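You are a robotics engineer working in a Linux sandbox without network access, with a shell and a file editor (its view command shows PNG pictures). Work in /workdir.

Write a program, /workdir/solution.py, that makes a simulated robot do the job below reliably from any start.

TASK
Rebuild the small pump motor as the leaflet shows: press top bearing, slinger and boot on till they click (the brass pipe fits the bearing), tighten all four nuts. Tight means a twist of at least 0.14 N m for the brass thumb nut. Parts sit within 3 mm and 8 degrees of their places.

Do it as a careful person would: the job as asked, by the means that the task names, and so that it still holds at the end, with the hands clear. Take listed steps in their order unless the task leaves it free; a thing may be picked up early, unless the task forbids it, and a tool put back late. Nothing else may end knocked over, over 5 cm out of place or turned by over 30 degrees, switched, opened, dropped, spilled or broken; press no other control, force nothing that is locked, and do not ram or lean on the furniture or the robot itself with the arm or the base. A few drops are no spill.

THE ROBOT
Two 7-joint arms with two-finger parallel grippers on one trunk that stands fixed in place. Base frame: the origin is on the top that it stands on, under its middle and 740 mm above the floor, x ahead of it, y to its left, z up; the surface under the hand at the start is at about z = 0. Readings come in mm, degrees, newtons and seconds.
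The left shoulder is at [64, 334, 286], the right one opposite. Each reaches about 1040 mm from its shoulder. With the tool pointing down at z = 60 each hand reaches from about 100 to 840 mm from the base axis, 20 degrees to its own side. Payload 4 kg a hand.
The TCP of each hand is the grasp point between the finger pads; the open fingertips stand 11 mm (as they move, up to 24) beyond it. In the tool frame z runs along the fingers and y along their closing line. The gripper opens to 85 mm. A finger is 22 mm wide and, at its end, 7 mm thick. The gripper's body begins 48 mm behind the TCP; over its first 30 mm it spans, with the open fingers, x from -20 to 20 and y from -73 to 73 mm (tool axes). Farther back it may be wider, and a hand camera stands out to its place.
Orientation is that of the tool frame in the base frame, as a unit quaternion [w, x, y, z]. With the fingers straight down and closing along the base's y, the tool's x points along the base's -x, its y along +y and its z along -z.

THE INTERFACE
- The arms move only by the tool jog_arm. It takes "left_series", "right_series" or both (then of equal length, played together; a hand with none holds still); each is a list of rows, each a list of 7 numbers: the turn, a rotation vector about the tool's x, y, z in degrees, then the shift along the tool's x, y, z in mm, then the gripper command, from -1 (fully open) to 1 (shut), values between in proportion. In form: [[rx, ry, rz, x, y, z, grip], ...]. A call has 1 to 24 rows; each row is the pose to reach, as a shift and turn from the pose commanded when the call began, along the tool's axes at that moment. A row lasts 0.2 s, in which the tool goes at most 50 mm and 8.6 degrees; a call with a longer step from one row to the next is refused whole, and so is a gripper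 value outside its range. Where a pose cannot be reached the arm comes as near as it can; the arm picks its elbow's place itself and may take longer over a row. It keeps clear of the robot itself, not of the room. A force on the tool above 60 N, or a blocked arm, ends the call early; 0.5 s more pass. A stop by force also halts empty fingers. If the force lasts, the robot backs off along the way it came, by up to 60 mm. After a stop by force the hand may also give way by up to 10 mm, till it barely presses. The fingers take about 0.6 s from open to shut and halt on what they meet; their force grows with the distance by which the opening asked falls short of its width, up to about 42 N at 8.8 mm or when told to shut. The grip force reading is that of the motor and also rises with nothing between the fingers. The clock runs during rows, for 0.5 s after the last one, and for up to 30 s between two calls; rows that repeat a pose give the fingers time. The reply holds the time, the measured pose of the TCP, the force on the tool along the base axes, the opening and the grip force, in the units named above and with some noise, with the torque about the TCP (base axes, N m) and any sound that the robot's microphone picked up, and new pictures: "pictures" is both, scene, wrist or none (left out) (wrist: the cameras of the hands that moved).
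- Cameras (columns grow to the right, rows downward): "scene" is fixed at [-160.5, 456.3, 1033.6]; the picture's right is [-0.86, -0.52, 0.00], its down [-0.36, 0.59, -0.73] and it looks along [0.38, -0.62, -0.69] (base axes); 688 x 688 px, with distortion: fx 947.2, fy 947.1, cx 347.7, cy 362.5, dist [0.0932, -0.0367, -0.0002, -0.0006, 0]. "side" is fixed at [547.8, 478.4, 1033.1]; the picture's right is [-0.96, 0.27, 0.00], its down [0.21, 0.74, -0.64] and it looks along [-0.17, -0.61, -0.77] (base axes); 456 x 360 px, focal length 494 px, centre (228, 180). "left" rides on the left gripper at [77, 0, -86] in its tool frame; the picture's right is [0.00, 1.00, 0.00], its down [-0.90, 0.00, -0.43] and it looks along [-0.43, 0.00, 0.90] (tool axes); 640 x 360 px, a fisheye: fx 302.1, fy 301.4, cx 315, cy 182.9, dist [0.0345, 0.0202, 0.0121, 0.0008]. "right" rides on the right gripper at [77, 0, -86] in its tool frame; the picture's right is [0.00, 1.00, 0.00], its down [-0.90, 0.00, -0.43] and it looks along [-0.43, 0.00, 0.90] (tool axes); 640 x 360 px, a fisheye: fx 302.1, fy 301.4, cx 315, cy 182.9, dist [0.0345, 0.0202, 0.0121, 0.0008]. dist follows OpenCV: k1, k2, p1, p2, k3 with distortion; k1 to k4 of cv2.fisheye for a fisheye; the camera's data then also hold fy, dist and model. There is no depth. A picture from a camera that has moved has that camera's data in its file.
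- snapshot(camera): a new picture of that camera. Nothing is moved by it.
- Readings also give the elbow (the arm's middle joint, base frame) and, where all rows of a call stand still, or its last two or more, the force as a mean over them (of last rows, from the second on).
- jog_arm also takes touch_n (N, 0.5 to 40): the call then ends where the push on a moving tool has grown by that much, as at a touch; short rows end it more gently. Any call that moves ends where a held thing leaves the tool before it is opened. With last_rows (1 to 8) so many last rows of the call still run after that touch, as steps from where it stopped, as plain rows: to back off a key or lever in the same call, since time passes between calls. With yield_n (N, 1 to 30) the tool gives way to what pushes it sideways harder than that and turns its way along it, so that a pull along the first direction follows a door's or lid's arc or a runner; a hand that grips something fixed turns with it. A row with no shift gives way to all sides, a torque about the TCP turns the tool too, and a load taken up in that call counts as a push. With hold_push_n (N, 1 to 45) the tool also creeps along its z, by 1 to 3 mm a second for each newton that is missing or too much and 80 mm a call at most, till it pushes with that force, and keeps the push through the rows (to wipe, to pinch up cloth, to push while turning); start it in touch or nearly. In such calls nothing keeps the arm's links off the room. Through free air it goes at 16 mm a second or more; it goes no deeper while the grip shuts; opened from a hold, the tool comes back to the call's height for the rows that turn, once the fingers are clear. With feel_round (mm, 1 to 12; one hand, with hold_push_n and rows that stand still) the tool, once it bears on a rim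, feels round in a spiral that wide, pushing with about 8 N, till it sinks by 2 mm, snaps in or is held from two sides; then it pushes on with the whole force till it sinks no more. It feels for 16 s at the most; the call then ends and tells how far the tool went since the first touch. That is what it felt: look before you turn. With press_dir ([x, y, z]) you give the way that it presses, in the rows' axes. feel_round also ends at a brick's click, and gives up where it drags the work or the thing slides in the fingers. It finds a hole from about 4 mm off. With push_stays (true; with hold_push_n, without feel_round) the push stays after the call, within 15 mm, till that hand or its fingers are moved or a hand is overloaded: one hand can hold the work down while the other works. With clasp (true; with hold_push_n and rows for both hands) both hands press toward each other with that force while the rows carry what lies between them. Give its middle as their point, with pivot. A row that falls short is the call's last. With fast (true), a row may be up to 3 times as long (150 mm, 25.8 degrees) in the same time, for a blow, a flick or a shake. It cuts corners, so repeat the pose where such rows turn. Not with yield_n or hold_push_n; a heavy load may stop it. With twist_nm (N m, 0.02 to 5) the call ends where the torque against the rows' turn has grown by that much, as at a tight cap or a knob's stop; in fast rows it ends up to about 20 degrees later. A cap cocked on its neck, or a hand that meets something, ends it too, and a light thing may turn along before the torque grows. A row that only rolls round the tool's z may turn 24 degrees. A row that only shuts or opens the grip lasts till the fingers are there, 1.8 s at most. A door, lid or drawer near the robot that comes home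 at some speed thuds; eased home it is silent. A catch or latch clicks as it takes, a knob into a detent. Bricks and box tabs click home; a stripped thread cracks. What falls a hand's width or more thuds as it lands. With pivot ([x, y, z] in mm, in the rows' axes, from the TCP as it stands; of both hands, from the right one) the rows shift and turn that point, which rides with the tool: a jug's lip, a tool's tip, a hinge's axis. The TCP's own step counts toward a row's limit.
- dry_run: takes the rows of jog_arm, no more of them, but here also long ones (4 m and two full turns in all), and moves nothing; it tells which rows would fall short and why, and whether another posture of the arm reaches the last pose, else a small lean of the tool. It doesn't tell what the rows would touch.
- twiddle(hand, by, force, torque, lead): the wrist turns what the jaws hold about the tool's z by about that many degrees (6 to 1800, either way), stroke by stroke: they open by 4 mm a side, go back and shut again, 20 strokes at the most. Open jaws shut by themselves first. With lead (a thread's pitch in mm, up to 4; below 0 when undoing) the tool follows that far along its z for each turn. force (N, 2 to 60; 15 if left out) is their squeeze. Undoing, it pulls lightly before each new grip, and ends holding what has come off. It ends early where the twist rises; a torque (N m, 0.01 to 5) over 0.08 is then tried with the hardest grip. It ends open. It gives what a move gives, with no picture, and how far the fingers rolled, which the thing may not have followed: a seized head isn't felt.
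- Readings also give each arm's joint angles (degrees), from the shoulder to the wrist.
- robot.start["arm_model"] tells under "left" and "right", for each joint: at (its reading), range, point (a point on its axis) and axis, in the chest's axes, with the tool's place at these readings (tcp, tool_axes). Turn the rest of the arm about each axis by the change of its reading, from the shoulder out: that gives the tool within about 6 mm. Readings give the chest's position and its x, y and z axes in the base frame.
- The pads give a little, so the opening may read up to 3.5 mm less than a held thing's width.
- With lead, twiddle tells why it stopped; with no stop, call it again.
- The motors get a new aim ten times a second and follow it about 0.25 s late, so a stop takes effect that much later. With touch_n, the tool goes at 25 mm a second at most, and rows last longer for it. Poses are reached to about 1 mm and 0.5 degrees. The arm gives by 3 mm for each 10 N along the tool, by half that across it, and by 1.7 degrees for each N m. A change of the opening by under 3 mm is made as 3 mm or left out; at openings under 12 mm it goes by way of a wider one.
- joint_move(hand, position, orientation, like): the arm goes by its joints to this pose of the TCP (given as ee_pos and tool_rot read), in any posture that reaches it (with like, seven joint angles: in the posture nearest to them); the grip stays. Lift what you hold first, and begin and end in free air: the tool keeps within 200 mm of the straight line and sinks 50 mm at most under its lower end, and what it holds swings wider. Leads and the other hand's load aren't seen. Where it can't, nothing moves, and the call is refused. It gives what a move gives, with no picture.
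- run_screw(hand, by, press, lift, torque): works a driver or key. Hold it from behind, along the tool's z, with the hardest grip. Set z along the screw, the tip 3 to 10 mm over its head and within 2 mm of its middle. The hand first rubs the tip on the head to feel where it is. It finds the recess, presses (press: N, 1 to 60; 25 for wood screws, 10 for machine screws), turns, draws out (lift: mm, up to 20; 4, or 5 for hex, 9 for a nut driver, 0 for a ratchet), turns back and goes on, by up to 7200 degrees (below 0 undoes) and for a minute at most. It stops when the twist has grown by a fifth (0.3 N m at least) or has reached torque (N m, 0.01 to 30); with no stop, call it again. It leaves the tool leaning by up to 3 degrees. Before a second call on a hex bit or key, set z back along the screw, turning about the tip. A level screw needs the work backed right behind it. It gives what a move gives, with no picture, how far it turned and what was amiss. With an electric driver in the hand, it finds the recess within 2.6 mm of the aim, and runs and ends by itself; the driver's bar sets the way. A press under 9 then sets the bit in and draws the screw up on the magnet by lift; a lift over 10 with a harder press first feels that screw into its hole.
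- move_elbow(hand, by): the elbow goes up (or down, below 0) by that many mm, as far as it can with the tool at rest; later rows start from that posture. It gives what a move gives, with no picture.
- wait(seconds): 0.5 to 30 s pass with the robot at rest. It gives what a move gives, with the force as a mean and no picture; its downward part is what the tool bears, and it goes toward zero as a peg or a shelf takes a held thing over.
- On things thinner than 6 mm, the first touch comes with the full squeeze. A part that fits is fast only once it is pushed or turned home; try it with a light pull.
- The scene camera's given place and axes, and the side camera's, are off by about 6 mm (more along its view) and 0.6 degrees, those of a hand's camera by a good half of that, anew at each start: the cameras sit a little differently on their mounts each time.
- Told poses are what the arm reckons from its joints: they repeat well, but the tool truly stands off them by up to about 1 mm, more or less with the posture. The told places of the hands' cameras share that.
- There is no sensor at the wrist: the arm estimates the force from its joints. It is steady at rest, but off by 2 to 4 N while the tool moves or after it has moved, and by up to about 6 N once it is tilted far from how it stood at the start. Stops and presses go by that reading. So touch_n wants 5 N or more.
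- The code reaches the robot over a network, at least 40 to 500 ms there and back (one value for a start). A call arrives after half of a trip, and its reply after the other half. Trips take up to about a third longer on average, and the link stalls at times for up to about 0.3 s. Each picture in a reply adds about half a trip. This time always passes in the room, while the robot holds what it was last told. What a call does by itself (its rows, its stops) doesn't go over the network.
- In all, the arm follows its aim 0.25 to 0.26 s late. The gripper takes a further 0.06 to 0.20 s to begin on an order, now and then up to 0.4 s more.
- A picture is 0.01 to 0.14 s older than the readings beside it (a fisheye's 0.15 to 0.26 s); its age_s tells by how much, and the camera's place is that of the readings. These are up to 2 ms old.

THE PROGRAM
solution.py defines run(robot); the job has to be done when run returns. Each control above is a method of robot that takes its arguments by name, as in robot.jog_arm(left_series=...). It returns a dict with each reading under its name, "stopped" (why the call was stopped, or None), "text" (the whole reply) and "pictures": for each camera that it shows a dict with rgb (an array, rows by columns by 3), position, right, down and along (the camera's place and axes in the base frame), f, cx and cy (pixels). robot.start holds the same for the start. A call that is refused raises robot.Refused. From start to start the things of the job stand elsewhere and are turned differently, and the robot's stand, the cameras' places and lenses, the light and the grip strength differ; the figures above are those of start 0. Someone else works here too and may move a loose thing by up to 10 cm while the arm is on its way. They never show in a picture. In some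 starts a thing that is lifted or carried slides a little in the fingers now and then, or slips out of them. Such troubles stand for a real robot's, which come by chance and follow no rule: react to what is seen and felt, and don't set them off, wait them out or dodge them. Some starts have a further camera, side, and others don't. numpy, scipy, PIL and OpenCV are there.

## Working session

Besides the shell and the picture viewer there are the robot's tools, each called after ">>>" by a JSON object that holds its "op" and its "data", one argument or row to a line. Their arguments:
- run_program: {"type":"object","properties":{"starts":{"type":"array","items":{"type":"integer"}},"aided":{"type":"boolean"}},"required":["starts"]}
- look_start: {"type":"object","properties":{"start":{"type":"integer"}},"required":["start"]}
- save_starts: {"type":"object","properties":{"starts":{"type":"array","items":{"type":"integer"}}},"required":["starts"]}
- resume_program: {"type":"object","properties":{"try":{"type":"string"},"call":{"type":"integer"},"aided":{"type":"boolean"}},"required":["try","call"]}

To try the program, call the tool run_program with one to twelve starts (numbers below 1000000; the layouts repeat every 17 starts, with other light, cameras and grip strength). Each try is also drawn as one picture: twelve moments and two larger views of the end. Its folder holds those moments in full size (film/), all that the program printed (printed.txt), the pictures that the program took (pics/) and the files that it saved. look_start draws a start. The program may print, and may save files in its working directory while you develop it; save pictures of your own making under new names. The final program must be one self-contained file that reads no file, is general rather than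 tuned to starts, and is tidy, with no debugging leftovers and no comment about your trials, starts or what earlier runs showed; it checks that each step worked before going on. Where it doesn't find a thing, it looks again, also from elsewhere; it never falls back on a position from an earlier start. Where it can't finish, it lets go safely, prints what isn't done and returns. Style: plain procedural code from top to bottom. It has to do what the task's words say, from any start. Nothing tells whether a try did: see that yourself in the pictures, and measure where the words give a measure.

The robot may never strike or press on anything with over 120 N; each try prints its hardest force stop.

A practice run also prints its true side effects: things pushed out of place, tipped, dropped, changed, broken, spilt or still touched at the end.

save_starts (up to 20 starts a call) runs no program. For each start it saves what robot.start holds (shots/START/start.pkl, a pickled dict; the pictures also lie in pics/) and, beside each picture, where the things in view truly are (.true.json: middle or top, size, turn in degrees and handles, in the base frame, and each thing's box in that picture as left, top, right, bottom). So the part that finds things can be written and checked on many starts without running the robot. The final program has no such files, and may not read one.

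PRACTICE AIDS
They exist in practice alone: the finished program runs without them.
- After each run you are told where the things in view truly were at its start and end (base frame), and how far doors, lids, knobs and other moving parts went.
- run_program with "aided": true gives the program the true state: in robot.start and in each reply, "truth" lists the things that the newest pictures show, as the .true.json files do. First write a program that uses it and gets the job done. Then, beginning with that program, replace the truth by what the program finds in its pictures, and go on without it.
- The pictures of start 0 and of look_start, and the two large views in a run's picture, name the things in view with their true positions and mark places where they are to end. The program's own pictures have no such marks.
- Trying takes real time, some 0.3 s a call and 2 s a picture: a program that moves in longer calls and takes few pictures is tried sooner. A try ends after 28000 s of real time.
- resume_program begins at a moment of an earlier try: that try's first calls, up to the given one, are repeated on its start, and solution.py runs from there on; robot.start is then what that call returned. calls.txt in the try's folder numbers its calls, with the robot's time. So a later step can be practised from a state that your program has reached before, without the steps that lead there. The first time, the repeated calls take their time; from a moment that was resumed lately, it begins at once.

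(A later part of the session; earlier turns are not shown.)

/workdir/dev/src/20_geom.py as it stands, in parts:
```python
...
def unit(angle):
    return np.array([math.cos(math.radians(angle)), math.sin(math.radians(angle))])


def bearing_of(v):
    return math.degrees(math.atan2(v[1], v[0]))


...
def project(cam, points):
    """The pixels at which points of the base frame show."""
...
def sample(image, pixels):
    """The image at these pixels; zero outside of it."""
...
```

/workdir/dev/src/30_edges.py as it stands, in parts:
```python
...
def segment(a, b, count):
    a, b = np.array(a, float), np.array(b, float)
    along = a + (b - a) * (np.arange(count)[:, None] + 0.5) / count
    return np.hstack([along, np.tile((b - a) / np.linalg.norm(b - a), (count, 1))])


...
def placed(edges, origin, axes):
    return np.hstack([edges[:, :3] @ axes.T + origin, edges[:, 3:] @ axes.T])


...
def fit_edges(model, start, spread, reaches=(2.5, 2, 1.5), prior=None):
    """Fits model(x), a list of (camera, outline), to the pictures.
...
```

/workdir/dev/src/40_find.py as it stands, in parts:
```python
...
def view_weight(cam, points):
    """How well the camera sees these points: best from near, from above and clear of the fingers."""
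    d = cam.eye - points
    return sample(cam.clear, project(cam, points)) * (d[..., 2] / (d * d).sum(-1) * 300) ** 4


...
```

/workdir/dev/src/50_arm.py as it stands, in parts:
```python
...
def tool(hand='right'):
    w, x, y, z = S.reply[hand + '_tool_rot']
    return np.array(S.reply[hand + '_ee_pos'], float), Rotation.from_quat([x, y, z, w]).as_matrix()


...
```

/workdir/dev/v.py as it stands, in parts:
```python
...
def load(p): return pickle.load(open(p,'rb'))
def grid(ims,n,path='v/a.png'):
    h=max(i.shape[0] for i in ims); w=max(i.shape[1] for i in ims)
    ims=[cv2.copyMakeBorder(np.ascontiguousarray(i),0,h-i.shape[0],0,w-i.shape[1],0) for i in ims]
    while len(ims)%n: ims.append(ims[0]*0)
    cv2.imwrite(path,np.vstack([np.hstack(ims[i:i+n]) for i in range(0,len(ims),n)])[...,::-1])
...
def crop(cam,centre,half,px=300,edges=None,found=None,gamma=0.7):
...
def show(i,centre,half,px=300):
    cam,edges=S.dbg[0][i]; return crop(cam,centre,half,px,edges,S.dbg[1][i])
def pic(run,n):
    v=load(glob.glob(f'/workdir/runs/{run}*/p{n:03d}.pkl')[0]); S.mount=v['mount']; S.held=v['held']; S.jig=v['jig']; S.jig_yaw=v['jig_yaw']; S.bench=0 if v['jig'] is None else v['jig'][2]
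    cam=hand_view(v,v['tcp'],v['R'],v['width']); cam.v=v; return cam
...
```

```bash
cd /workdir && cat dev/src/50_arm.py dev/src/55_survey.py dev/src/60_pick.py dev/src/90_main.py
```

```text
# ---------------------------------------------------------------- moving the arm

class Trouble(Exception):
    """A step that could not be done."""


def call(control, **arguments):
    S.reply = {**{k: v for k, v in S.reply.items() if k.startswith(('left_', 'right_'))},
               **getattr(S.robot, control)(**arguments)}
    note(control, arguments)  #DBG
    return S.reply


def tool(hand='right'):
    w, x, y, z = S.reply[hand + '_tool_rot']
    return np.array(S.reply[hand + '_ee_pos'], float), Rotation.from_quat([x, y, z, w]).as_matrix()


def here():
    tcp, axes = tool()
    heading = bearing_of([-axes[1, 1], axes[0, 1]])
    return np.array([*tcp, heading, -math.degrees(math.asin(axes[:2, 2] @ unit(heading)))])


def raised(pose, by):
    return pose + [0, 0, by, 0, 0]


def opening():
    return S.reply['right_width']


def arm_points(q):
    """The tool's place and axes, and each joint's place and axis, at these joint angles."""
    turn, shift, points, axes = np.eye(3), np.zeros(3), [], []
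    for angle, rest, point, axis in zip(q, S.arm.at, S.arm.points, S.arm.axes):
        points.append(turn @ point + shift)
        axes.append(turn @ axis)
        step = turn_about(axis, angle - rest)
        turn, shift = turn @ step, turn @ (point - step @ point) + shift
    return turn @ S.arm.tcp + shift, turn @ S.arm.tool, np.array(points), np.array(axes)


def posture(pose):
    """Joint angles that reach the pose with the elbow up and off the wall, or None."""
    goal = tool_axes(*pose[3:])
    side = bearing_of((pose[:3] - 310 * goal[:, 2])[:2] - S.base)
    q = np.array([side, 15, 0, 100, 0, 60, wrap(pose[3] - side)])
    for i in range(30):
        tcp, axes, points, joints = arm_points(q)
        error = np.r_[(pose[:3] - tcp) / 300, Rotation.from_matrix(goal @ axes.T).as_rotvec()]
        if np.abs(error).max() < 1e-3 and i > 8:
            return q if points[[3, 5], 1].min() > S.wall + 62 else None
        slope = np.vstack([np.cross(joints, tcp - points).T / 300, joints.T])
        inverse = slope.T @ np.linalg.inv(slope @ slope.T + 1e-3 * np.eye(6))
        upright = np.radians(q) * [0, 0, -0.4 * (i < 8), 0, 0, 0, 0]
        step = inverse @ (error - slope @ upright) + upright
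        q = np.clip(q + np.degrees(step) * min(1, 0.4 / np.abs(step).max()), *(S.arm.range + [2.5, -2.5]).T)
    return None


def rows_to(pose, step, hold):
    """Rows of jog_arm along the straight way to the pose, and some that stay there."""
    tcp, axes = tool()
    way = np.r_[Rotation.from_matrix(axes.T @ tool_axes(*pose[3:])).as_rotvec(degrees=True), (pose[:3] - tcp) @ axes]
    count = min(max(1, math.ceil(np.linalg.norm(way[3:]) / step), math.ceil(np.linalg.norm(way[:3]) / 8)), 24 - hold)
    grip = float(np.clip(1 - S.width / 42.5, -1, 1))
    return [[*(way * min(1, (i + 1) / count)).tolist(), grip] for i in range(count + hold)]


def jog(pose, step=40, hold=0, width=None, pictures='none', **options):
    """Moves straight to the pose. Returns why the move was stopped, or None."""
    if width is not None:
        S.width = width
    return call('jog_arm', right_series=rows_to(pose, step, hold), pictures=pictures, **options)['stopped']


def look(pose, **options):
    """Goes to a pose close by and takes a picture there."""
    stopped = jog(pose, hold=2, pictures='wrist', **options)
    picture = call('snapshot', camera='right')['pictures'] if stopped else S.reply['pictures']
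    keep(picture['right'])  #DBG
    return hand_view(picture['right'], *tool(), opening())


def joint_move(pose, q):
    x, y, z, w = Rotation.from_matrix(tool_axes(*pose[3:])).as_quat().tolist()
    call('joint_move', hand='right', position=pose[:3].tolist(), orientation=[w, x, y, z], like=q.tolist())


def grip(width):
    jog(here(), width=width)


def load_points(tcp, axes):
    """Points round the foot and the top of the held part."""
    if not S.held:
        return np.array([tcp])
    rims = np.vstack([circle(0, 0, z, reach_of(S.held.kind), 12)[:, :3] for z in (0, height_of(S.held.kind))])
    return (rims @ S.held.axes.T + S.held.foot) @ axes.T + tcp


def travel_gap(room, q):
    tcp, axes, points, _ = arm_points(q)
    low = tcp - [0, 0, 12]
    return min(hand_gap(room, low, axes, opening()), gap(room, load_points(low, axes)),
               points[[3, 5], 1].min() - S.wall - 55)


def travel(goal):
    """Goes to a pose in free air by the joints, rising first and turning over the jig where that is needed."""
    room, start = free_room(), here()
    hang = start[2] - min(load_points(*tool())[:, 2].min(), start[2] - 25)
    routes = []
    for floor in (0, 90, 130, 180, 220):
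        a, b = (raised(pose, max(0, floor + hang - pose[2])) for pose in (start, goal))
        middle = [*on_jig(-20, -80)[:2], max(a[2], b[2], 180 + hang)]
        routes += [(floor / 100, [a, b]), (4, [a, np.r_[middle, b[3:]], b]), (4, [a, np.r_[middle, a[3:]], b]),
                   (8, [a, np.r_[middle, a[3], 0], np.r_[middle, b[3], 0], b])]
    best = (-np.inf, None, None)
    for _, route in sorted(routes, key=lambda r: r[0]):
        qs = [np.array(S.reply['right_joint angles']) if route[0][2] == start[2] else posture(route[0])]
        qs += [posture(pose) for pose in route[1:]]
        if all(q is not None for q in qs):
            gaps = [travel_gap(room, a + (b - a) * t) for a, b in zip(qs, qs[1:])
                    for t in np.linspace(0, 1, 3 + int(np.abs(b - a).max() / 2))]
            spare = min(gaps) - min(15, gaps[0] - 2, gaps[-1] - 2) - 50 * (min(gaps) < 0)
            best = max(best, (spare, route, qs), key=lambda b: b[0])
            if spare >= 0:
                break
    spare, route, qs = best
    log('travel', goal, 'spare %.0f' % spare, route and [r[2].round() for r in route])
    if not route:
        raise Trouble('no way leads to where the hand has to go')
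    if route[0][2] > start[2]:
        jog(route[0])
    for pose, q in zip(route[1:], qs[1:]):
        joint_move(pose, q)
    if route[-1][2] > goal[2]:
        jog(goal)


def read_arm(start):
    model, chest = start['arm_model']['right'], np.array(start['chest position'])
    axes = np.array(model['axis'], float)
    S.arm = SimpleNamespace(
        at=model['at'], range=np.array(model['range'], float), points=np.array(model['point']) + chest,
        axes=axes / np.linalg.norm(axes, axis=1, keepdims=True), tcp=np.array(model['tcp']) + chest,
        tool=np.array(model['tool_axes'], float).T)
    S.base = S.arm.points[0, :2]

# ---------------------------------------------------------------- looking the bench over

def park_left():
    """Swings the left hand round its shoulder, out of the right one's way."""
    tcp, axes = tool('left')
    shoulder = S.base * [1, -1]
    side, reach = bearing_of(tcp[:2] - shoulder), np.linalg.norm(tcp[:2] - shoulder)
    way = [[*(shoulder + (reach + (310 - reach) * t) * unit(side + (30 - side) * t)), tcp[2] + (380 - tcp[2]) * t]
           for t in np.linspace(0, 1, 21)[1:]]
    call('jog_arm', left_series=[[0, 0, 0, *((p - tcp) @ axes).tolist(), -1] for p in way], fast=True, pictures='none')


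def view_from(pose):
    """Takes a picture from high over the bench, or returns None where the arm can't go there."""
    pose = np.array(pose, float)
    q = posture(pose)
    if q is None:
        return None
    if S.heights is None:
        joint_move(pose, q)
    else:
        travel(pose)
    return look(pose)


def find_jig():
    """Finds the jig, and learns from views of it how the hand's camera sits on its mount."""
    rough = rough_jig([read_picture(picture) for picture in S.reply['pictures'].values()])
    park_left()
    cams = []
    for y in (None, -250, 0, -450):
        if y is not None:
            cams.append(view_from([380, y, 380, 0, 0]))
            rough = rough_jig(cams + [read_picture(call('snapshot', camera='scene')['pictures']['scene'])])
        if rough is not None:
            first = 90 if S.reply['right_joint angles'][6] > 0 else -90
            views = [view_from([*rough, z, heading, 0]) for heading, z in ((first, 180), (0, 290), (-first, 180), (0, 180))]
            views = [cam for cam in views if cam]
            mount, S.jig, S.jig_yaw, quality = calibrate(views, rough)
            if quality > 0.45 and len(views) > 2:
                S.mount, S.bench = mount, S.jig[2]
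                return [mounted(cam, mount) for cam in views]
    raise Trouble('the jig was not found')


def bench_ground():
    return ground_grid(S.jig[:2] + [-420, -490], S.jig[:2] + [190, 240])


def survey(cams):
    """Finds all the parts and maps what else is on the bench."""
    wanted = [kind for kind in SHAPES for _ in range(COUNTS.get(kind, 1))]
    for x, y in ((60, 30), (60, -150), (60, -330), (-130, -330), (-250, -350), (-130, -150), (-130, 30), (-220, 90)):
        if np.linalg.norm(S.jig[:2] + [x, y] - S.base) > 200:
            cams += filter(None, [view_from([*(S.jig[:2] + [x, y]), 300, 0, 0])])
    S.loose = find_parts(cams, wanted, bench_ground())
    log('found', [(p.kind, p.xy.round().tolist(), round(p.sure, 2)) for p in S.loose])
    map_bench(cams)
    for part in S.loose:
        if part.kind == 'stator':
            part.yaw = nameplate(cams, part.xy)[0]

# ---------------------------------------------------------------- taking parts

def grasp_pose(kind, xy, heading, lean):
    """The pose that holds a part standing at xy; a leaning hand holds it near the fingers' low corner."""
    radius, height, floor = GRIPS[kind]
    across = np.clip(lean / 4, -9, 9)
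    height = max(height, floor + 1.5 + (11 - abs(across)) * math.sin(math.radians(abs(lean))))
    tcp = np.array([*xy, S.bench + height]) - tool_axes(heading, lean) @ [across, 0, fingertip(2 * radius)]
    return np.array([*tcp, heading, lean])


def hover_pose(kind, grasp):
    back = height_of(kind) - GRIPS[kind][1] + 32 + (35 if radius_of(kind) > 25 else 0)
    return grasp - np.r_[tool_axes(*grasp[3:])[:, 2] * back, 0, 0]


def grasps(part, headings=range(0, 360, 5)):
    """Yields the poses and openings with which the part can be taken: upright ones first, then leaning ones."""
    room = free_room(but=part)
    for leans, least in (([0], 2), (range(-60, 46, 5), 0)):
        options = []
        for lean, heading, margin in itertools.product(leans, headings, (6, 3)):
            pose, width = grasp_pose(part.kind, part.xy, heading, lean), min(85, 2 * (GRIPS[part.kind][0] + margin))
            side = (pose[:2] + 310 * math.sin(math.radians(lean)) * unit(heading)) - S.base
            if np.linalg.norm(side) > 200 and abs(wrap(heading - bearing_of(side))) < 170:
                spare = hand_gap(room, pose[:3], tool_axes(heading, lean), width)
                if spare > least:
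                    options.append((abs(lean) / 4 + 40 / spare + 12 / margin + abs(wrap(heading)) / 90, pose, width))
        for _, pose, width in sorted(options, key=lambda o: o[0]):
            if posture(pose) is not None and posture(hover_pose(part.kind, pose)) is not None:
                yield pose, width


def face_nameplate(part):
    """Looks at the stator from its sides until it is clear which way its nameplate faces."""
    cams, tried, aim = [], [], part.yaw
    room = free_room()
    for _ in range(7):
        poses = [np.array([*(part.xy + out * unit(side)), z, heading, 0])
                 for side in range(0, 360, 15) for out, z, heading in ((60, 150, side), (100, 230, side), (190, 260, side + 180))
                 if all(abs(wrap(side - old)) > 25 for old in tried)]
        poses.sort(key=lambda p: abs(wrap(bearing_of(p[:2] - part.xy) - aim)) + p[2] / 4)
        pose = next((p for p in poses if hand_gap(room, p[:3], tool_axes(*p[3:]), 85) > 12 and posture(p) is not None), None)
        if pose is None:
            break
        tried.append(bearing_of(pose[:2] - part.xy))
        cams.append(view_from(pose))
        xy, sure = examine(cams, 'stator', part.xy)
        part.yaw, doubt, seen = nameplate(cams, xy)
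        log('nameplate', part.yaw, doubt, xy - part.xy, sure)
        if doubt < 9:
            return
        aim = part.yaw if doubt < 90 else np.convolve(np.tile(seen, 3), np.hanning(121), 'same')[360:720].argmin()
    print('The nameplate of the stator was not seen clearly.')


def take(part, headings=range(0, 360, 5)):
    """Takes a part from the bench and lifts it a little."""
    for _ in range(5):
        pose, width = next(grasps(part, headings), (None, None))
        if pose is None:
            raise Trouble('the hand has no room to take the ' + part.kind)
        log('take', part.kind, pose, width)
        hover = hover_pose(part.kind, pose)
        if abs(width - opening()) > 20:
            grip(width)
        travel(hover)
        if not pinpoint(look(hover, width=width), part):
            raise Trouble('lost ' + part.kind)
        pose = grasp_pose(part.kind, part.xy, *pose[3:])
        depth = height_of(part.kind) - GRIPS[part.kind][1] + 5
        jog(pose - np.r_[tool_axes(*pose[3:])[:, 2] * depth, 0, 0], hold=1)
        if jog(pose, step=4, touch_n=9):
            raise Trouble('touched ' + part.kind)
        look(pose)
        grip(0)
        tcp, axes = tool()
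        S.held = SimpleNamespace(kind=part.kind, foot=([*part.xy, S.bench] - tcp) @ axes * [1, 0, 1],
                                 axes=axes.T @ spin(part.yaw), width=opening(), lean=pose[4])
        S.loose.remove(part)
        look(raised(here(), 30), step=15)
        return


def holding_at(foot, heading):
    """The pose at which the held part stands upright with its foot at that point."""
    return np.array([*(foot - tool_axes(heading, S.held.lean) @ S.held.foot), heading, S.held.lean])


def held_foot():
    tcp, axes = tool()
    return tcp + axes @ S.held.foot


def let_go(margin=5):
    grip(min(85, 2 * (GRIPS[S.held.kind][0] + margin)))
    S.held = None


def set_aside():
    """Stands the held part on a free spot where the upright hand can take it."""
    room, kind, now = free_room(), S.held.kind, here()
    spots = ground_grid(S.jig[:2] + [-240, -400], S.jig[:2] + [100, 170], 20).reshape(-1, 3)
    options = []
    for spot in spots:
        spare = gap(room, np.array([spot])) - reach_of(kind)
        if spare > 22 and 275 < np.linalg.norm(spot[:2] - S.base) < 600:
            options.append((np.linalg.norm(spot[:2] - now[:2]) / 10 + np.linalg.norm(spot - S.jig) / 20 - min(spare, 60), spot))
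    for _, spot in sorted(options, key=lambda o: o[0]):
        turned = now[3] + bearing_of(spot[:2] - S.base) - bearing_of(now[:2] - S.base)
        for heading in turned + np.array([0, 30, -30, 60, -60]):
            pose = holding_at(spot, heading)
            part = SimpleNamespace(kind=kind, xy=spot[:2], yaw=bearing_of(tool_axes(*pose[3:]) @ S.held.axes[:, 0]))
            upright = grasp_pose(kind, part.xy, part.yaw if kind == 'stator' else 0, 0)
            if all(hand_gap(room, p[:3], tool_axes(*p[3:]), min(85, 2 * GRIPS[kind][0] + 12)) > 10 and posture(p) is not None
                   for p in (pose, upright)):
                log('set aside', kind, pose)
                travel(raised(pose, 30))
                jog(raised(pose, 4))
                jog(raised(pose, -2), step=1.5, touch_n=6)
                part.xy = held_foot()[:2]
                let_go()
                jog(hover_pose(kind, pose))
                S.loose.append(part)
                return part
    raise Trouble('there is no free spot for the ' + kind)


def fetch(kind):
    """Takes a part of this kind with the hand upright."""
    part = min((p for p in S.loose if p.kind == kind), key=lambda p: np.linalg.norm(p.xy - S.jig[:2]))
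    if kind == 'stator':
        face_nameplate(part)
    for _ in range(3):
        headings = range(0, 360, 5)
        if kind == 'stator':
            headings = [part.yaw + a + b for a in (0, 90, 180, 270) for b in range(-15, 16, 5)]
        take(part, headings)
        if S.held.lean == 0 or kind in ('rotor', 'pipe'):
            return
        part = set_aside()
    raise Trouble('the %s could not be taken upright' % kind)

def lower_test(kind, xy, entry, seat, heading=0):
    fetch(kind)
    if kind == 'stator':
        heading = wrap(180 + S.jig_yaw - bearing_of(tool_axes(0, 0) @ S.held.axes[:, 0]))
    if kind == 'bell':
        heading = wrap(S.jig_yaw - bearing_of(tool_axes(0, 0) @ S.held.axes[:, 0]), 90)
    at = lambda z: holding_at(on_jig(*xy, z), heading)
    above = max(entry + 12, 136 if kind in ('stator', 'bell') else 0)
    travel(at(above))
    look(at(above))
    look(at(entry + 3))
    stopped = jog(at(entry - 4), step=1.5, touch_n=7)
    log('foot', held_foot() - S.jig)
    if stopped:
        jog(here(), hold=3, hold_push_n=10, feel_round=3)
        log('foot', held_foot() - S.jig)
    if held_foot()[2] > seat + 1:
        jog(raised(here(), seat - held_foot()[2]), step=4, touch_n=8)
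        log('foot', held_foot() - S.jig)
    look(here())
    let_go()
    look(raised(here(), height_of(kind) - GRIPS[kind][1] + 30))


def run(robot):
    S.robot, S.reply = robot, robot.start
    if STATE:
        vars(S).update(pickle.loads(zlib.decompress(base64.b64decode(STATE))))
    else:
        vars(S).update(mount=np.zeros(6), heights=None, wall=-999, held=None, width=85, cup_top=32, body_top=27, shaft_top=0, stud_radius=3)
        read_arm(robot.start)
        survey(find_jig())
    steps = ['spring', 'bearing', 'stator', 'rotor', 'fan', 'sleeve', 'top']
    for step in steps[steps.index(FIRST) if STATE else 0:]:
        checkpoint(step)
        if step == 'spring': lower_test('spring', (0, 0), 27, 24.5)
        if step == 'bearing': lower_test('bearing', (0, 0), 27, 23.5)
        if step == 'stator': lower_test('stator', (0, 0), 27, 15); S.body_top = 103
        if step == 'rotor': lower_test('rotor', (0, 0), 100, 5); S.shaft_top = 153
        if step == 'top': break
        if step == 'fan': break
```

View /workdir/start0/pics/000_scene.png

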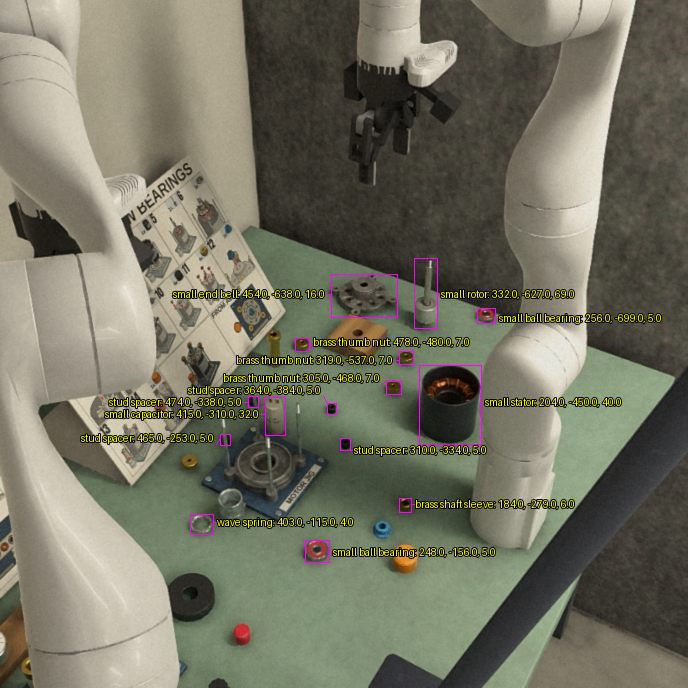

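```bash
cd /workdir && cat dev/v.py && cat /tmp/a.py; ls runs/009_start0 runs/008_start9 | head -120; ls v | head -50; cat shots/0/pics/*side.true.json | head -c 3000
```

```text
# offline loader: exec(open('dev/v.py').read())
import pickle,glob,json,sys,time
for _f in sorted(glob.glob('/workdir/dev/src/*.py')):
    if 'dbg' not in _f: exec(compile(open(_f).read(),_f,'exec'))
np.set_printoptions(suppress=True,precision=2,linewidth=170)
QUIET=False
def log(*a):
    if not QUIET: print(*a)
def load(p): return pickle.load(open(p,'rb'))
def grid(ims,n,path='v/a.png'):
    h=max(i.shape[0] for i in ims); w=max(i.shape[1] for i in ims)
    ims=[cv2.copyMakeBorder(np.ascontiguousarray(i),0,h-i.shape[0],0,w-i.shape[1],0) for i in ims]
    while len(ims)%n: ims.append(ims[0]*0)
    cv2.imwrite(path,np.vstack([np.hstack(ims[i:i+n]) for i in range(0,len(ims),n)])[...,::-1])
def truth(s): return json.load(open(f'/workdir/shots/{s%17}/pics/000_scene.true.json'))['things']
def crop(cam,centre,half,px=300,edges=None,found=None,gamma=0.7):
    u=project(cam,np.array(centre,float)); k=px/(2*half*302/np.linalg.norm(np.array(centre)-cam.eye))
    M=np.array([[-k,0,px/2+k*u[0]],[0,-k,px/2+k*u[1]]])
    im=cv2.warpAffine((255*(cam.rgb/255.)**gamma).astype(np.uint8),M,(px,px),flags=cv2.INTER_CUBIC)
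    if edges is not None:
        for i,p in enumerate(project(cam,edges[:,:3])):
            good=found is None or (np.linalg.norm(p-found[1][i])<0.7 and found[2][i]>0.2)
            cv2.circle(im,tuple(np.round(M@[*p,1]).astype(int).tolist()),1 if px>=250 else 0,(255,0,255) if good else (0,255,255),-1)
    return im
def show(i,centre,half,px=300):
    cam,edges=S.dbg[0][i]; return crop(cam,centre,half,px,edges,S.dbg[1][i])
def pic(run,n):
    v=load(glob.glob(f'/workdir/runs/{run}*/p{n:03d}.pkl')[0]); S.mount=v['mount']; S.held=v['held']; S.jig=v['jig']; S.jig_yaw=v['jig_yaw']; S.bench=0 if v['jig'] is None else v['jig'][2]
    cam=hand_view(v,v['tcp'],v['R'],v['width']); cam.v=v; return cam
def zoom(run,ns,box=(215,100,415,330),k=1.6,cols=4,gamma=0.7):
    grid([cv2.resize((255*(pic(run,n).rgb[box[1]:box[3],box[0]:box[2]]/255.)**gamma).astype(np.uint8),None,fx=k,fy=k,interpolation=cv2.INTER_CUBIC) for n in ns],cols)
exec(open('dev/v.py').read())
def fit_held(cam,prior=(1.5,0.5,1.5,2)):
    h=S.held; pivot=h.foot+h.axes[:,2]*(GRIPS[h.kind][1]+ (height_of(h.kind)-GRIPS[h.kind][1])/2)
    def frame(x):
        T=turn_about((0,1,0),x[3]); return cam.tcp+cam.tool@(pivot+x[:3]+T@(h.foot-pivot)), cam.tool@T@h.axes
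    best=(-1,)
    for tilt in (np.arange(-12,13,1.) if h.kind=='rotor' else [0]):
        o,A=frame(np.array([0,0,0,tilt]))
        E=in_view(cam,placed(part_outline(h.kind,(cam.eye-o)@A),o,A))
        g=disc_grid(4,0.5); sh=g[:,[0,2,1]]
        sc=edge_score(cam,E,sh@cam.tool.T)-0.002*(sh**2).sum(1)
        if sc.max()>best[0]: best=(sc.max(),np.r_[sh[sc.argmax()],tilt],placed(E,-o@A,A.T))
    x,share=fit_edges(lambda x:[(cam,placed(best[2],*frame(x)))],best[1],prior,prior=[0,0,0,0])
    return best[0],x,share,S.dbg[2],frame(x)
ims=[]
for run,ns in (('008_start9',[14,16,21,24,25,26,32,33,34,39,40,42]),('008_start0',[14,15,16])):
  for n in ns:
    cam=pic(run,n); sc,x,share,sd,(o,A)=fit_held(cam); print(n,S.held.kind,S.held.foot,round(sc,2),x,round(share,2),sd)
    k=S.held.kind; ims.append(show(0,o+A[:,2]*height_of(k)*0.7,reach_of(k)*1.3+30*(k=='rotor'),320))
grid([ims[i] for i in (0,2,3,5,6,8,9,10)],4)
runs/008_start9:
calls.txt
film
film.png
log.txt
p001.pkl
p002.pkl
p003.pkl
p004.pkl
p005.pkl
p006.pkl
p007.pkl
p008.pkl
p009.pkl
p010.pkl
p011.pkl
p012.pkl
p013.pkl
p014.pkl
p015.pkl
p016.pkl
p017.pkl
p018.pkl
p019.pkl
p020.pkl
p021.pkl
p022.pkl
p023.pkl
p024.pkl
p025.pkl
p026.pkl
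p027.pkl
p028.pkl
p029.pkl
p030.pkl
p031.pkl
p032.pkl
p033.pkl
p034.pkl
p035.pkl
p036.pkl
p037.pkl
p038.pkl
p039.pkl
p040.pkl
p041.pkl
p042.pkl
p043.pkl
pics
printed.txt
solution.py
state_bearing.pkl
state_fan.pkl
state_rotor.pkl
state_spring.pkl
state_stator.pkl

runs/009_start0:
calls.txt
film
film.png
log.txt
pics
printed.txt
solution.py
a.png
b.png
{"time_s": 0.0, "things": [{"name": "wave spring", "centre": [403.0, -115.0, 4.0], "size": [29.0, 29.0, 8.0], "yaw": -149.0, "tilt": 0, "foot_top_z": [0.0, 8.0], "box": [212, 251, 224, 262]}, {"name": "small ball bearing", "centre": [256.0, -699.0, 5.0], "size": [30.0, 30.0, 9.0], "yaw": 163.0, "tilt": 0, "foot_top_z": [0.0, 9.0]}, {"name": "small stator", "centre": [204.0, -450.0, 40.0], "size": [83.0, 83.0, 80.0], "yaw": 2.0, "tilt": 0, "foot_top_z": [0.0, 80.0], "box": [240, 112, 271, 153]}, {"name": "small rotor", "centre": [332.0, -627.0, 69.0], "size": [37.0, 37.0, 138.0], "yaw": -118.0, "tilt": 0, "foot_top_z": [0.0, 138.0]}, {"name": "cooling fan", "centre": [149.0, -568.0, 14.0], "size": [60.0, 60.0, 28.0], "yaw": 35.0, "tilt": 0, "foot_top_z": [0.0, 28.0], "box": [250, 101, 270, 115]}, {"name": "brass shaft sleeve", "centre": [184.0, -279.0, 6.0], "size": [16.0, 16.0, 12.0], "yaw": -134.0, "tilt": 0, "foot_top_z": [0.0, 12.0], "box": [278, 181, 284, 188]}, {"name": "small end bell", "centre": [454.0, -638.0, 16.0], "size": [86.0, 86.0, 32.0], "yaw": 59.0, "tilt": 0, "foot_top_z": [0.0, 32.0], "box": [138, 101, 163, 124]}, {"name": "stud spacer", "centre": [364.0, -384.0, 5.0], "size": [14.0, 14.0, 10.0], "yaw": -82.0, "tilt": 0, "foot_top_z": [0.0, 10.0]}, {"name": "stud spacer", "centre": [474.0, -338.0, 5.0], "size": [14.0, 14.0, 10.0], "yaw": -144.0, "tilt": 0, "foot_top_z": [0.0, 10.0], "box": [167, 188, 173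, 195]}, {"name": "stud spacer", "centre": [465.0, -253.0, 5.0], "size": [14.0, 14.0, 10.0], "yaw": -115.0, "tilt": 0, "foot_top_z": [0.0, 10.0], "box": [177, 213, 183, 220]}, {"name": "stud spacer", "centre": [310.0, -334.0, 5.0], "size": [14.0, 14.0, 10.0], "yaw": 170.0, "tilt": 0, "foot_top_z": [0.0, 10.0]}, {"name": "small capacitor", "centre": [415.0, -310.0, 32.0], "size": [25.0, 25.0, 63.0], "yaw": -160.0, "tilt": 0, "foot_top_z": [0.0, 63.0], "box": [188, 179, 193, 199]}, {"name": "small ball bearing", "centre": [248.0, -156.0, 5.0], "size": [30.0, 30.0, 9.0], "yaw": 79.0, "tilt": 0, "foot_top_z": [0.0, 9.0], "box": [268, 222, 280, 233]}, {"name": "brass thumb nut", "centre": [478.0, -480.0, 7.0], "size": [22.0, 22.0, 13.0], "yaw": 112.0, "tilt": 0, "foot_top_z": [0.0, 13.0]}, {"name": "brass thumb nut", "centre": [319.0, -537.0, 7.0], "size": [22.0, 22.0, 13.0], "yaw": 94.0, "tilt": 0, "foot_top_z": [0.0, 13.0]}, {"name": "brass thumb nut", "centre": [305.0, -468.0, 7.0], "size": [22.0, 22.0, 13.0], "yaw": 31.0, "tilt": 0, "foot_top_z": [0.0, 13.0], "box": [215, 139, 223, 147]}]}
```

```bash
cd /workdir && ls runs/00[2-6]*/pics | head -100; ls runs/00[2-6]*/ ; ls /tmp/*.png /workdir/*.png 2>/dev/null
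```

```text
runs/002_start0/pics:
000_left.json
000_left.png
000_right.json
000_right.png
000_scene.json
000_scene.png
000_side.json
000_side.png
002_right.json
002_right.png
003_right.json
003_right.png
005_right.json
005_right.png
006_right.json
006_right.png
007_right.json
007_right.png
009_right.json
009_right.png
010_right.json
010_right.png

runs/003_start0/pics:
000_left.json
000_left.png
000_right.json
000_right.png
000_scene.json
000_scene.png
000_side.json
000_side.png
002_right.json
002_right.png
004_right.json
004_right.png
005_right.json
005_right.png
006_right.json
006_right.png
008_right.json
008_right.png
009_right.json
009_right.png
010_right.json
010_right.png
012_right.json
012_right.png
013_right.json
013_right.png
015_right.json
015_right.png
016_right.json
016_right.png
018_right.json
018_right.png

runs/004_start0/pics:
000_left.json
000_left.png
000_right.json
000_right.png
000_scene.json
000_scene.png
000_side.json
000_side.png
059_right.json
059_right.png

runs/005_start0/pics:
000_left.json
000_left.png
000_right.json
000_right.png
000_scene.json
000_scene.png
000_side.json
000_side.png
002_right.json
002_right.png
004_right.json
004_right.png
005_right.json
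005_right.png
006_right.json
006_right.png
008_right.json
008_right.png
009_right.json
009_right.png
010_right.json
010_right.png
012_right.json
012_right.png
013_right.json
013_right.png
014_right.json
014_right.png
016_right.json
runs/002_start0/:
calls.txt
film
film.png
pics
printed.txt
solution.py

runs/003_start0/:
calls.txt
e2.pkl
film
film.png
pics
printed.txt
solution.py

runs/004_start0/:
calls.txt
film
film.png
log.txt
pics
printed.txt
solution.py

runs/005_start0/:
calls.txt
film
film.png
log.txt
pics
printed.txt
solution.py
views.pkl

runs/005_start13/:
calls.txt
film
film.png
log.txt
pics
printed.txt
solution.py
views.pkl

runs/005_start8/:
calls.txt
film
film.png
log.txt
pics
printed.txt
solution.py
views.pkl

runs/006_start0/:
calls.txt
film
film.png
log.txt
pics
printed.txt
solution.py
views.pkl
```

```bash
cd /workdir && python3 -c "
import cv2,glob,numpy as np
fs=sorted(glob.glob('runs/002_start0/pics/0*_right.png'))+sorted(glob.glob('runs/003_start0/pics/0*_right.png'))
ims=[cv2.putText(cv2.resize(cv2.imread(f),(320,180)),f[5:8]+' '+f[-13:-10],(5,15),0,0.5,(0,0,255),1) for f in fs]
while len(ims)%4: ims.append(ims[0]*0)
cv2.imwrite('v/a.png',np.vstack([np.hstack(ims[i:i+4]) for i in range(0,len(ims),4)]))
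"
```

```text
(no output)
```

View /workdir/v/a.png

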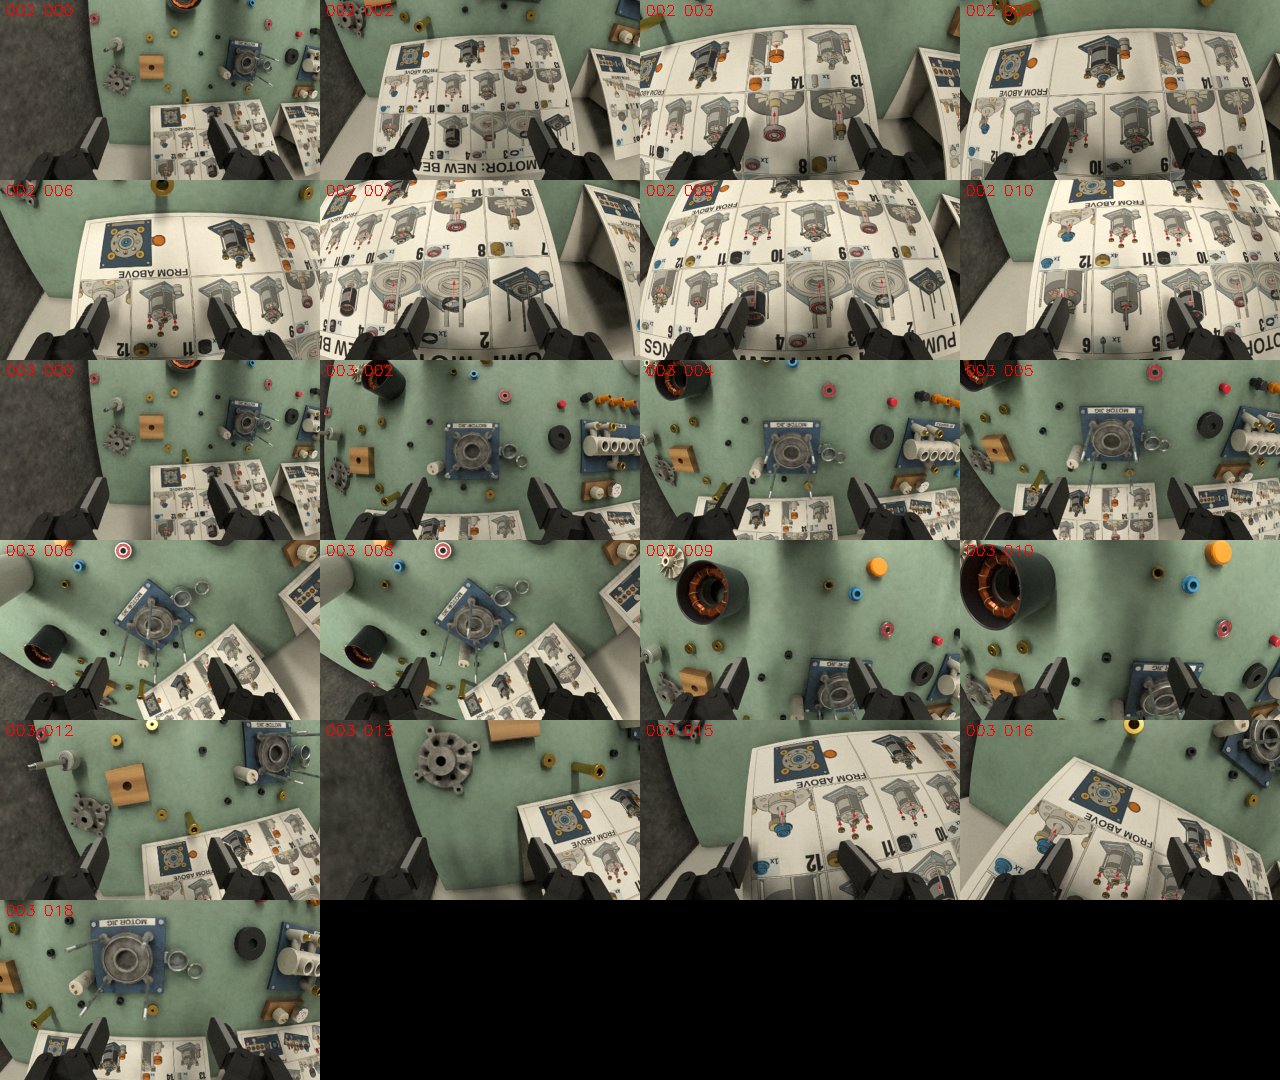

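```bash
cd /workdir && python3 -c "
import cv2,glob,numpy as np
fs=['runs/002_start0/pics/003_right.png','runs/002_start0/pics/005_right.png']
ims=[cv2.resize(cv2.imread(f)[::-1,::-1][40:330],None,fx=2,fy=2,interpolation=cv2.INTER_CUBIC) for f in fs]
cv2.imwrite('v/a.png',np.vstack(ims))
"
```

```text
(no output)
```

View /workdir/v/a.png

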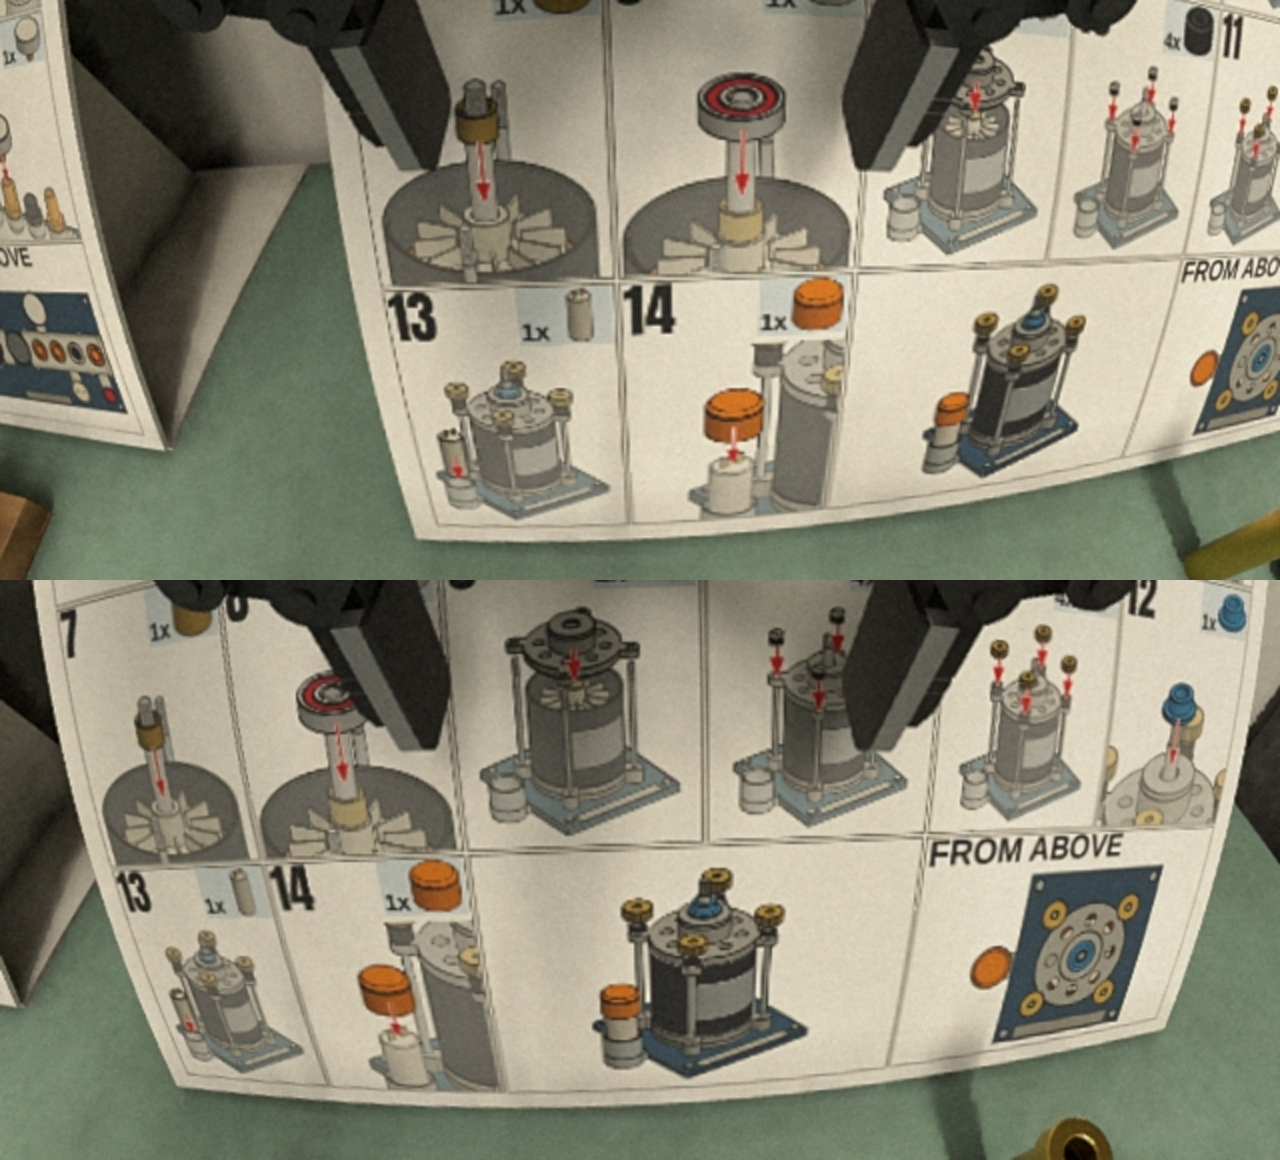

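```bash
cd /workdir && cat > /tmp/b.py <<'E'
exec(open('dev/v.py').read())
ims=[]
for n in (37,38,39,40):
    cam=pic('008_start9',n); print(n,cam.tcp,cam.v['width'],S.held and S.held.foot)
    c=cam.tcp+cam.tool@[0,0,70]
    ims.append(crop(cam,c,55,480,gamma=0.6))
grid(ims,2)
E
python3 /tmp/b.py; grep -n "rotor" runs/008_start9/log.txt | cut -c1-200 | head
```

```text
37 [ 175.7 -173.2  194.3] 21.6 None
38 [ 169.9 -175.7  126.7] 21.6 None
39 [ 170.4 -175.2  156.7] 9.7 [  9.4    0.   126.65]
40 [382.2  66.8 239.8] 9.7 [  9.4    0.   126.65]
37:[23 64/92] found [('fan', [490.0, -267.0], 0.48), ('stator', [253.0, -181.0], 0.42), ('bell', [212.0, -327.0], 0.37), ('spacer', [478.0, 88.0], 0.61), ('pipe', [496.0, -46.0], 0.6), ('bearing', [11
165:[94 207/324] === step rotor after call 94
166:[94 207/324] take rotor [ 169.9 -174.9  126.5   10.     5. ] 22
173:[99 216/337]     picture 37 rotor
174:[99 216/337] pinpoint rotor [ 0.7 -0.7] 0.52 (0.6, 0.87, 1)
179:[102 222/344]     picture 38 rotor
182:[104 225/349]     picture 39 rotor
186:[106 231/358]     picture 40 rotor
188:[107 232/362]     picture 41 rotor
194:[110 238/370]     picture 42 rotor
```

View /workdir/v/a.png

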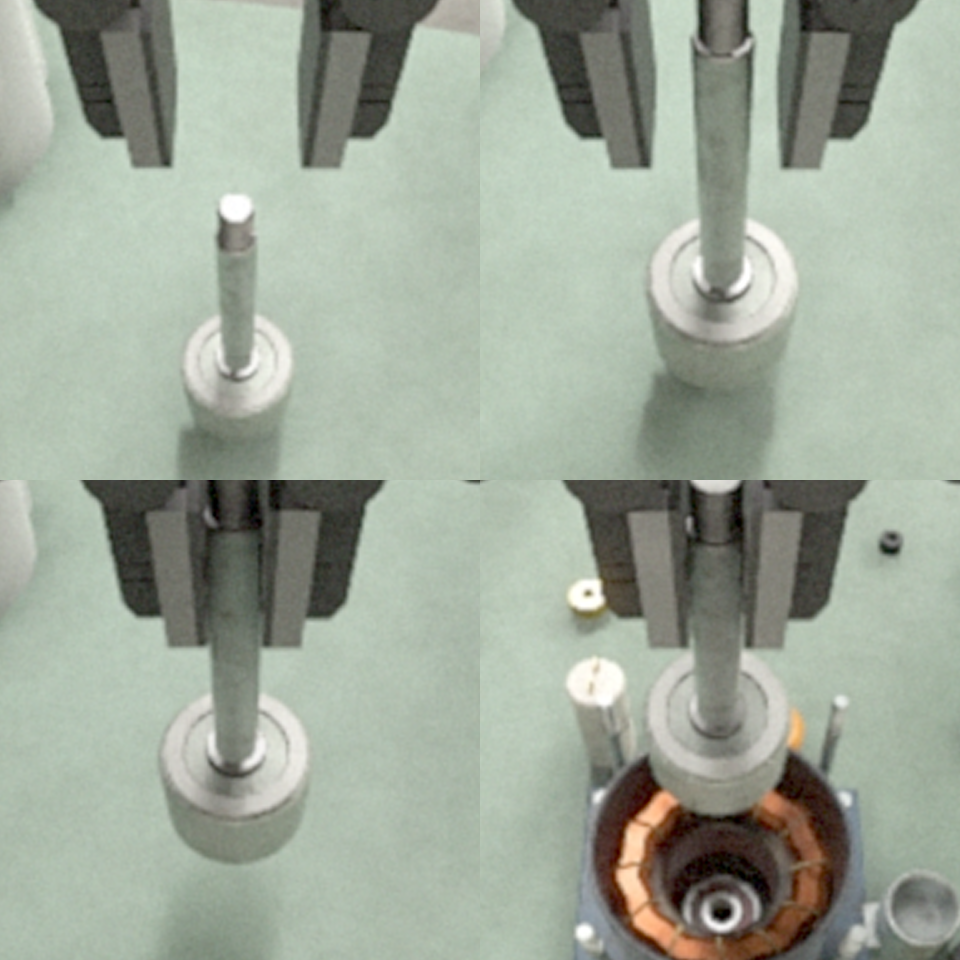

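```bash
cd /workdir && cat > /tmp/b.py <<'E'
exec(open('dev/v.py').read())
cams=[pic('008_start9',n) for n in (37,38)]
st=load('runs/008_start9/state_rotor.pkl'); p=[p for p in st['loose'] if p.kind=='rotor'][0]
xy=p.xy+[0.7,-0.7]; print(xy,S.bench)
extra=[]
for n in range(5,37):
    c=pic('008_start9',n)
    if c.v['held'] is None and view_weight(c,np.array([[*xy,50]]))[0]>0.15: extra.append((view_weight(c,np.array([[*xy,50]]))[0],n,c))
extra.sort(key=lambda e:-e[0]); print([(round(float(e[0]),2),e[1]) for e in extra])
cams+=[e[2] for e in extra[:6]]
x0=np.array([0,0,18.4,49,21,13,126,138,5,4])
def E(x,cam):
    o=np.array([*(xy+x[:2]),S.bench]); eye=cam.eye-o; r,zt,zb,ri,zs,z1,rs,r1=x[2:]
    a=bearing_of((cam.eye[:2]-xy))
    def arc(z,r,c,half,n):
        t=np.radians(c+np.linspace(-half,half,n)); return np.stack([r*np.cos(t),r*np.sin(t),z+0*t,-np.sin(t),np.cos(t),0*t],1)
    fl=lambda r,z0,z1,n:np.vstack([segment([*(r*unit(a+s*88)),z0],[*(r*unit(a+s*88)),z1],n) for s in (1,-1)])
    return placed(np.vstack([arc(zt,r,a,150,40),arc(zb,r,a,60,16),arc(zt,ri,a,130,24),fl(rs,62,zs-3,16),arc(zs,rs,a,80,8),arc(z1,r1,a,170,12)]),o,np.eye(3))
masks=[sample(c.clear,project(c,E(x0,c)[:,:3]))>0.9 for c in cams]
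x,sh=fit_edges(lambda x:[(c,E(x,c)[m]) for c,m in zip(cams,masks)],x0,[1,1,1,3,5,2,3,.1,1,1],(4,3,2,1.5,1.5))
print(x,sh,S.dbg[2])
grid([show(i,[*xy,65],60,320) for i in range(len(cams))],4)
E
python3 /tmp/b.py
```

```text
[ 169.7  -175.72] 0.009404444500584171
[(4.97, 29), (1.44, 22), (0.71, 30), (0.54, 31), (0.23, 8), (0.23, 9)]
[  0.05   0.37  17.61  48.38  20.91  13.38 126.24 137.97   4.69   3.4 ] 0.5884816753926702 [0.08 0.05 0.07 0.15 0.33 0.12 0.24 0.09 0.06 0.11]
```

View /workdir/v/a.png

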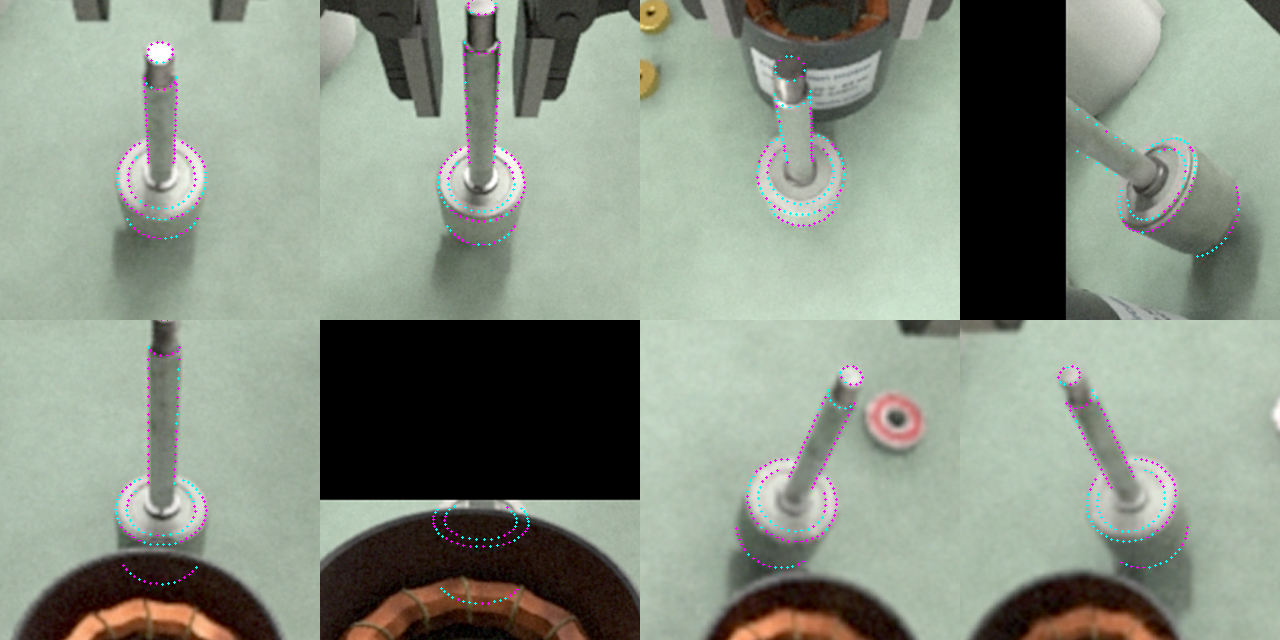

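```bash
cd /workdir && cat > /tmp/b.py <<'E'
exec(open('dev/v.py').read())
cams=[pic('008_start9',n) for n in (37,38,29,22)]
xy=np.array([169.75,-175.35])
x0=np.array([0,0,18.4,46.5,21,12.8,17,49.5,7.3,53])
def E(x,cam):
    o=np.array([*(xy+x[:2]),S.bench]); eye=cam.eye-o; r,zt,zb,ri,ro,zr,rc,zc=x[2:]
    a=bearing_of((cam.eye[:2]-xy))
    def arc(z,r,c,half,n):
        t=np.radians(c+np.linspace(-half,half,n)); return np.stack([r*np.cos(t),r*np.sin(t),z+0*t,-np.sin(t),np.cos(t),0*t],1)
    fl=lambda r,z0,z1,n:np.vstack([segment([*(r*unit(a+s*88)),z0],[*(r*unit(a+s*88)),z1],n) for s in (1,-1)])
    return placed(np.vstack([arc(zt,r,a,100,30),arc(zb,r,a,60,16),arc(zr,ro,a,150,40),arc(zr,ri,a,130,24),arc(zc,rc,a,110,14),fl(4.75,62,120,16),arc(138,3.4,a,170,12)]),o,np.eye(3))
masks=[sample(c.clear,project(c,E(x0,c)[:,:3]))>0.9 for c in cams]
x,sh=fit_edges(lambda x:[(c,E(x,c)[m]) for c,m in zip(cams,masks)],x0,[1,1,.2,3,5,2,2,3,1,3],(1.5,1.5,1.2,1.2))
print(x,sh,S.dbg[2])
grid([show(i,[*xy,42],27,320) for i in range(len(cams))]+[crop(c,[*xy,42],27,320,gamma=1.6) for c in cams],4)
E
python3 /tmp/b.py
```

```text
[-0.16 -0.11 18.18 48.56 22.35 12.73 16.77 50.97  6.66 52.53] 0.6302652106084243 [0.07 0.05 0.1  0.24 0.42 0.11 0.08 0.15 0.14 0.33]
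```

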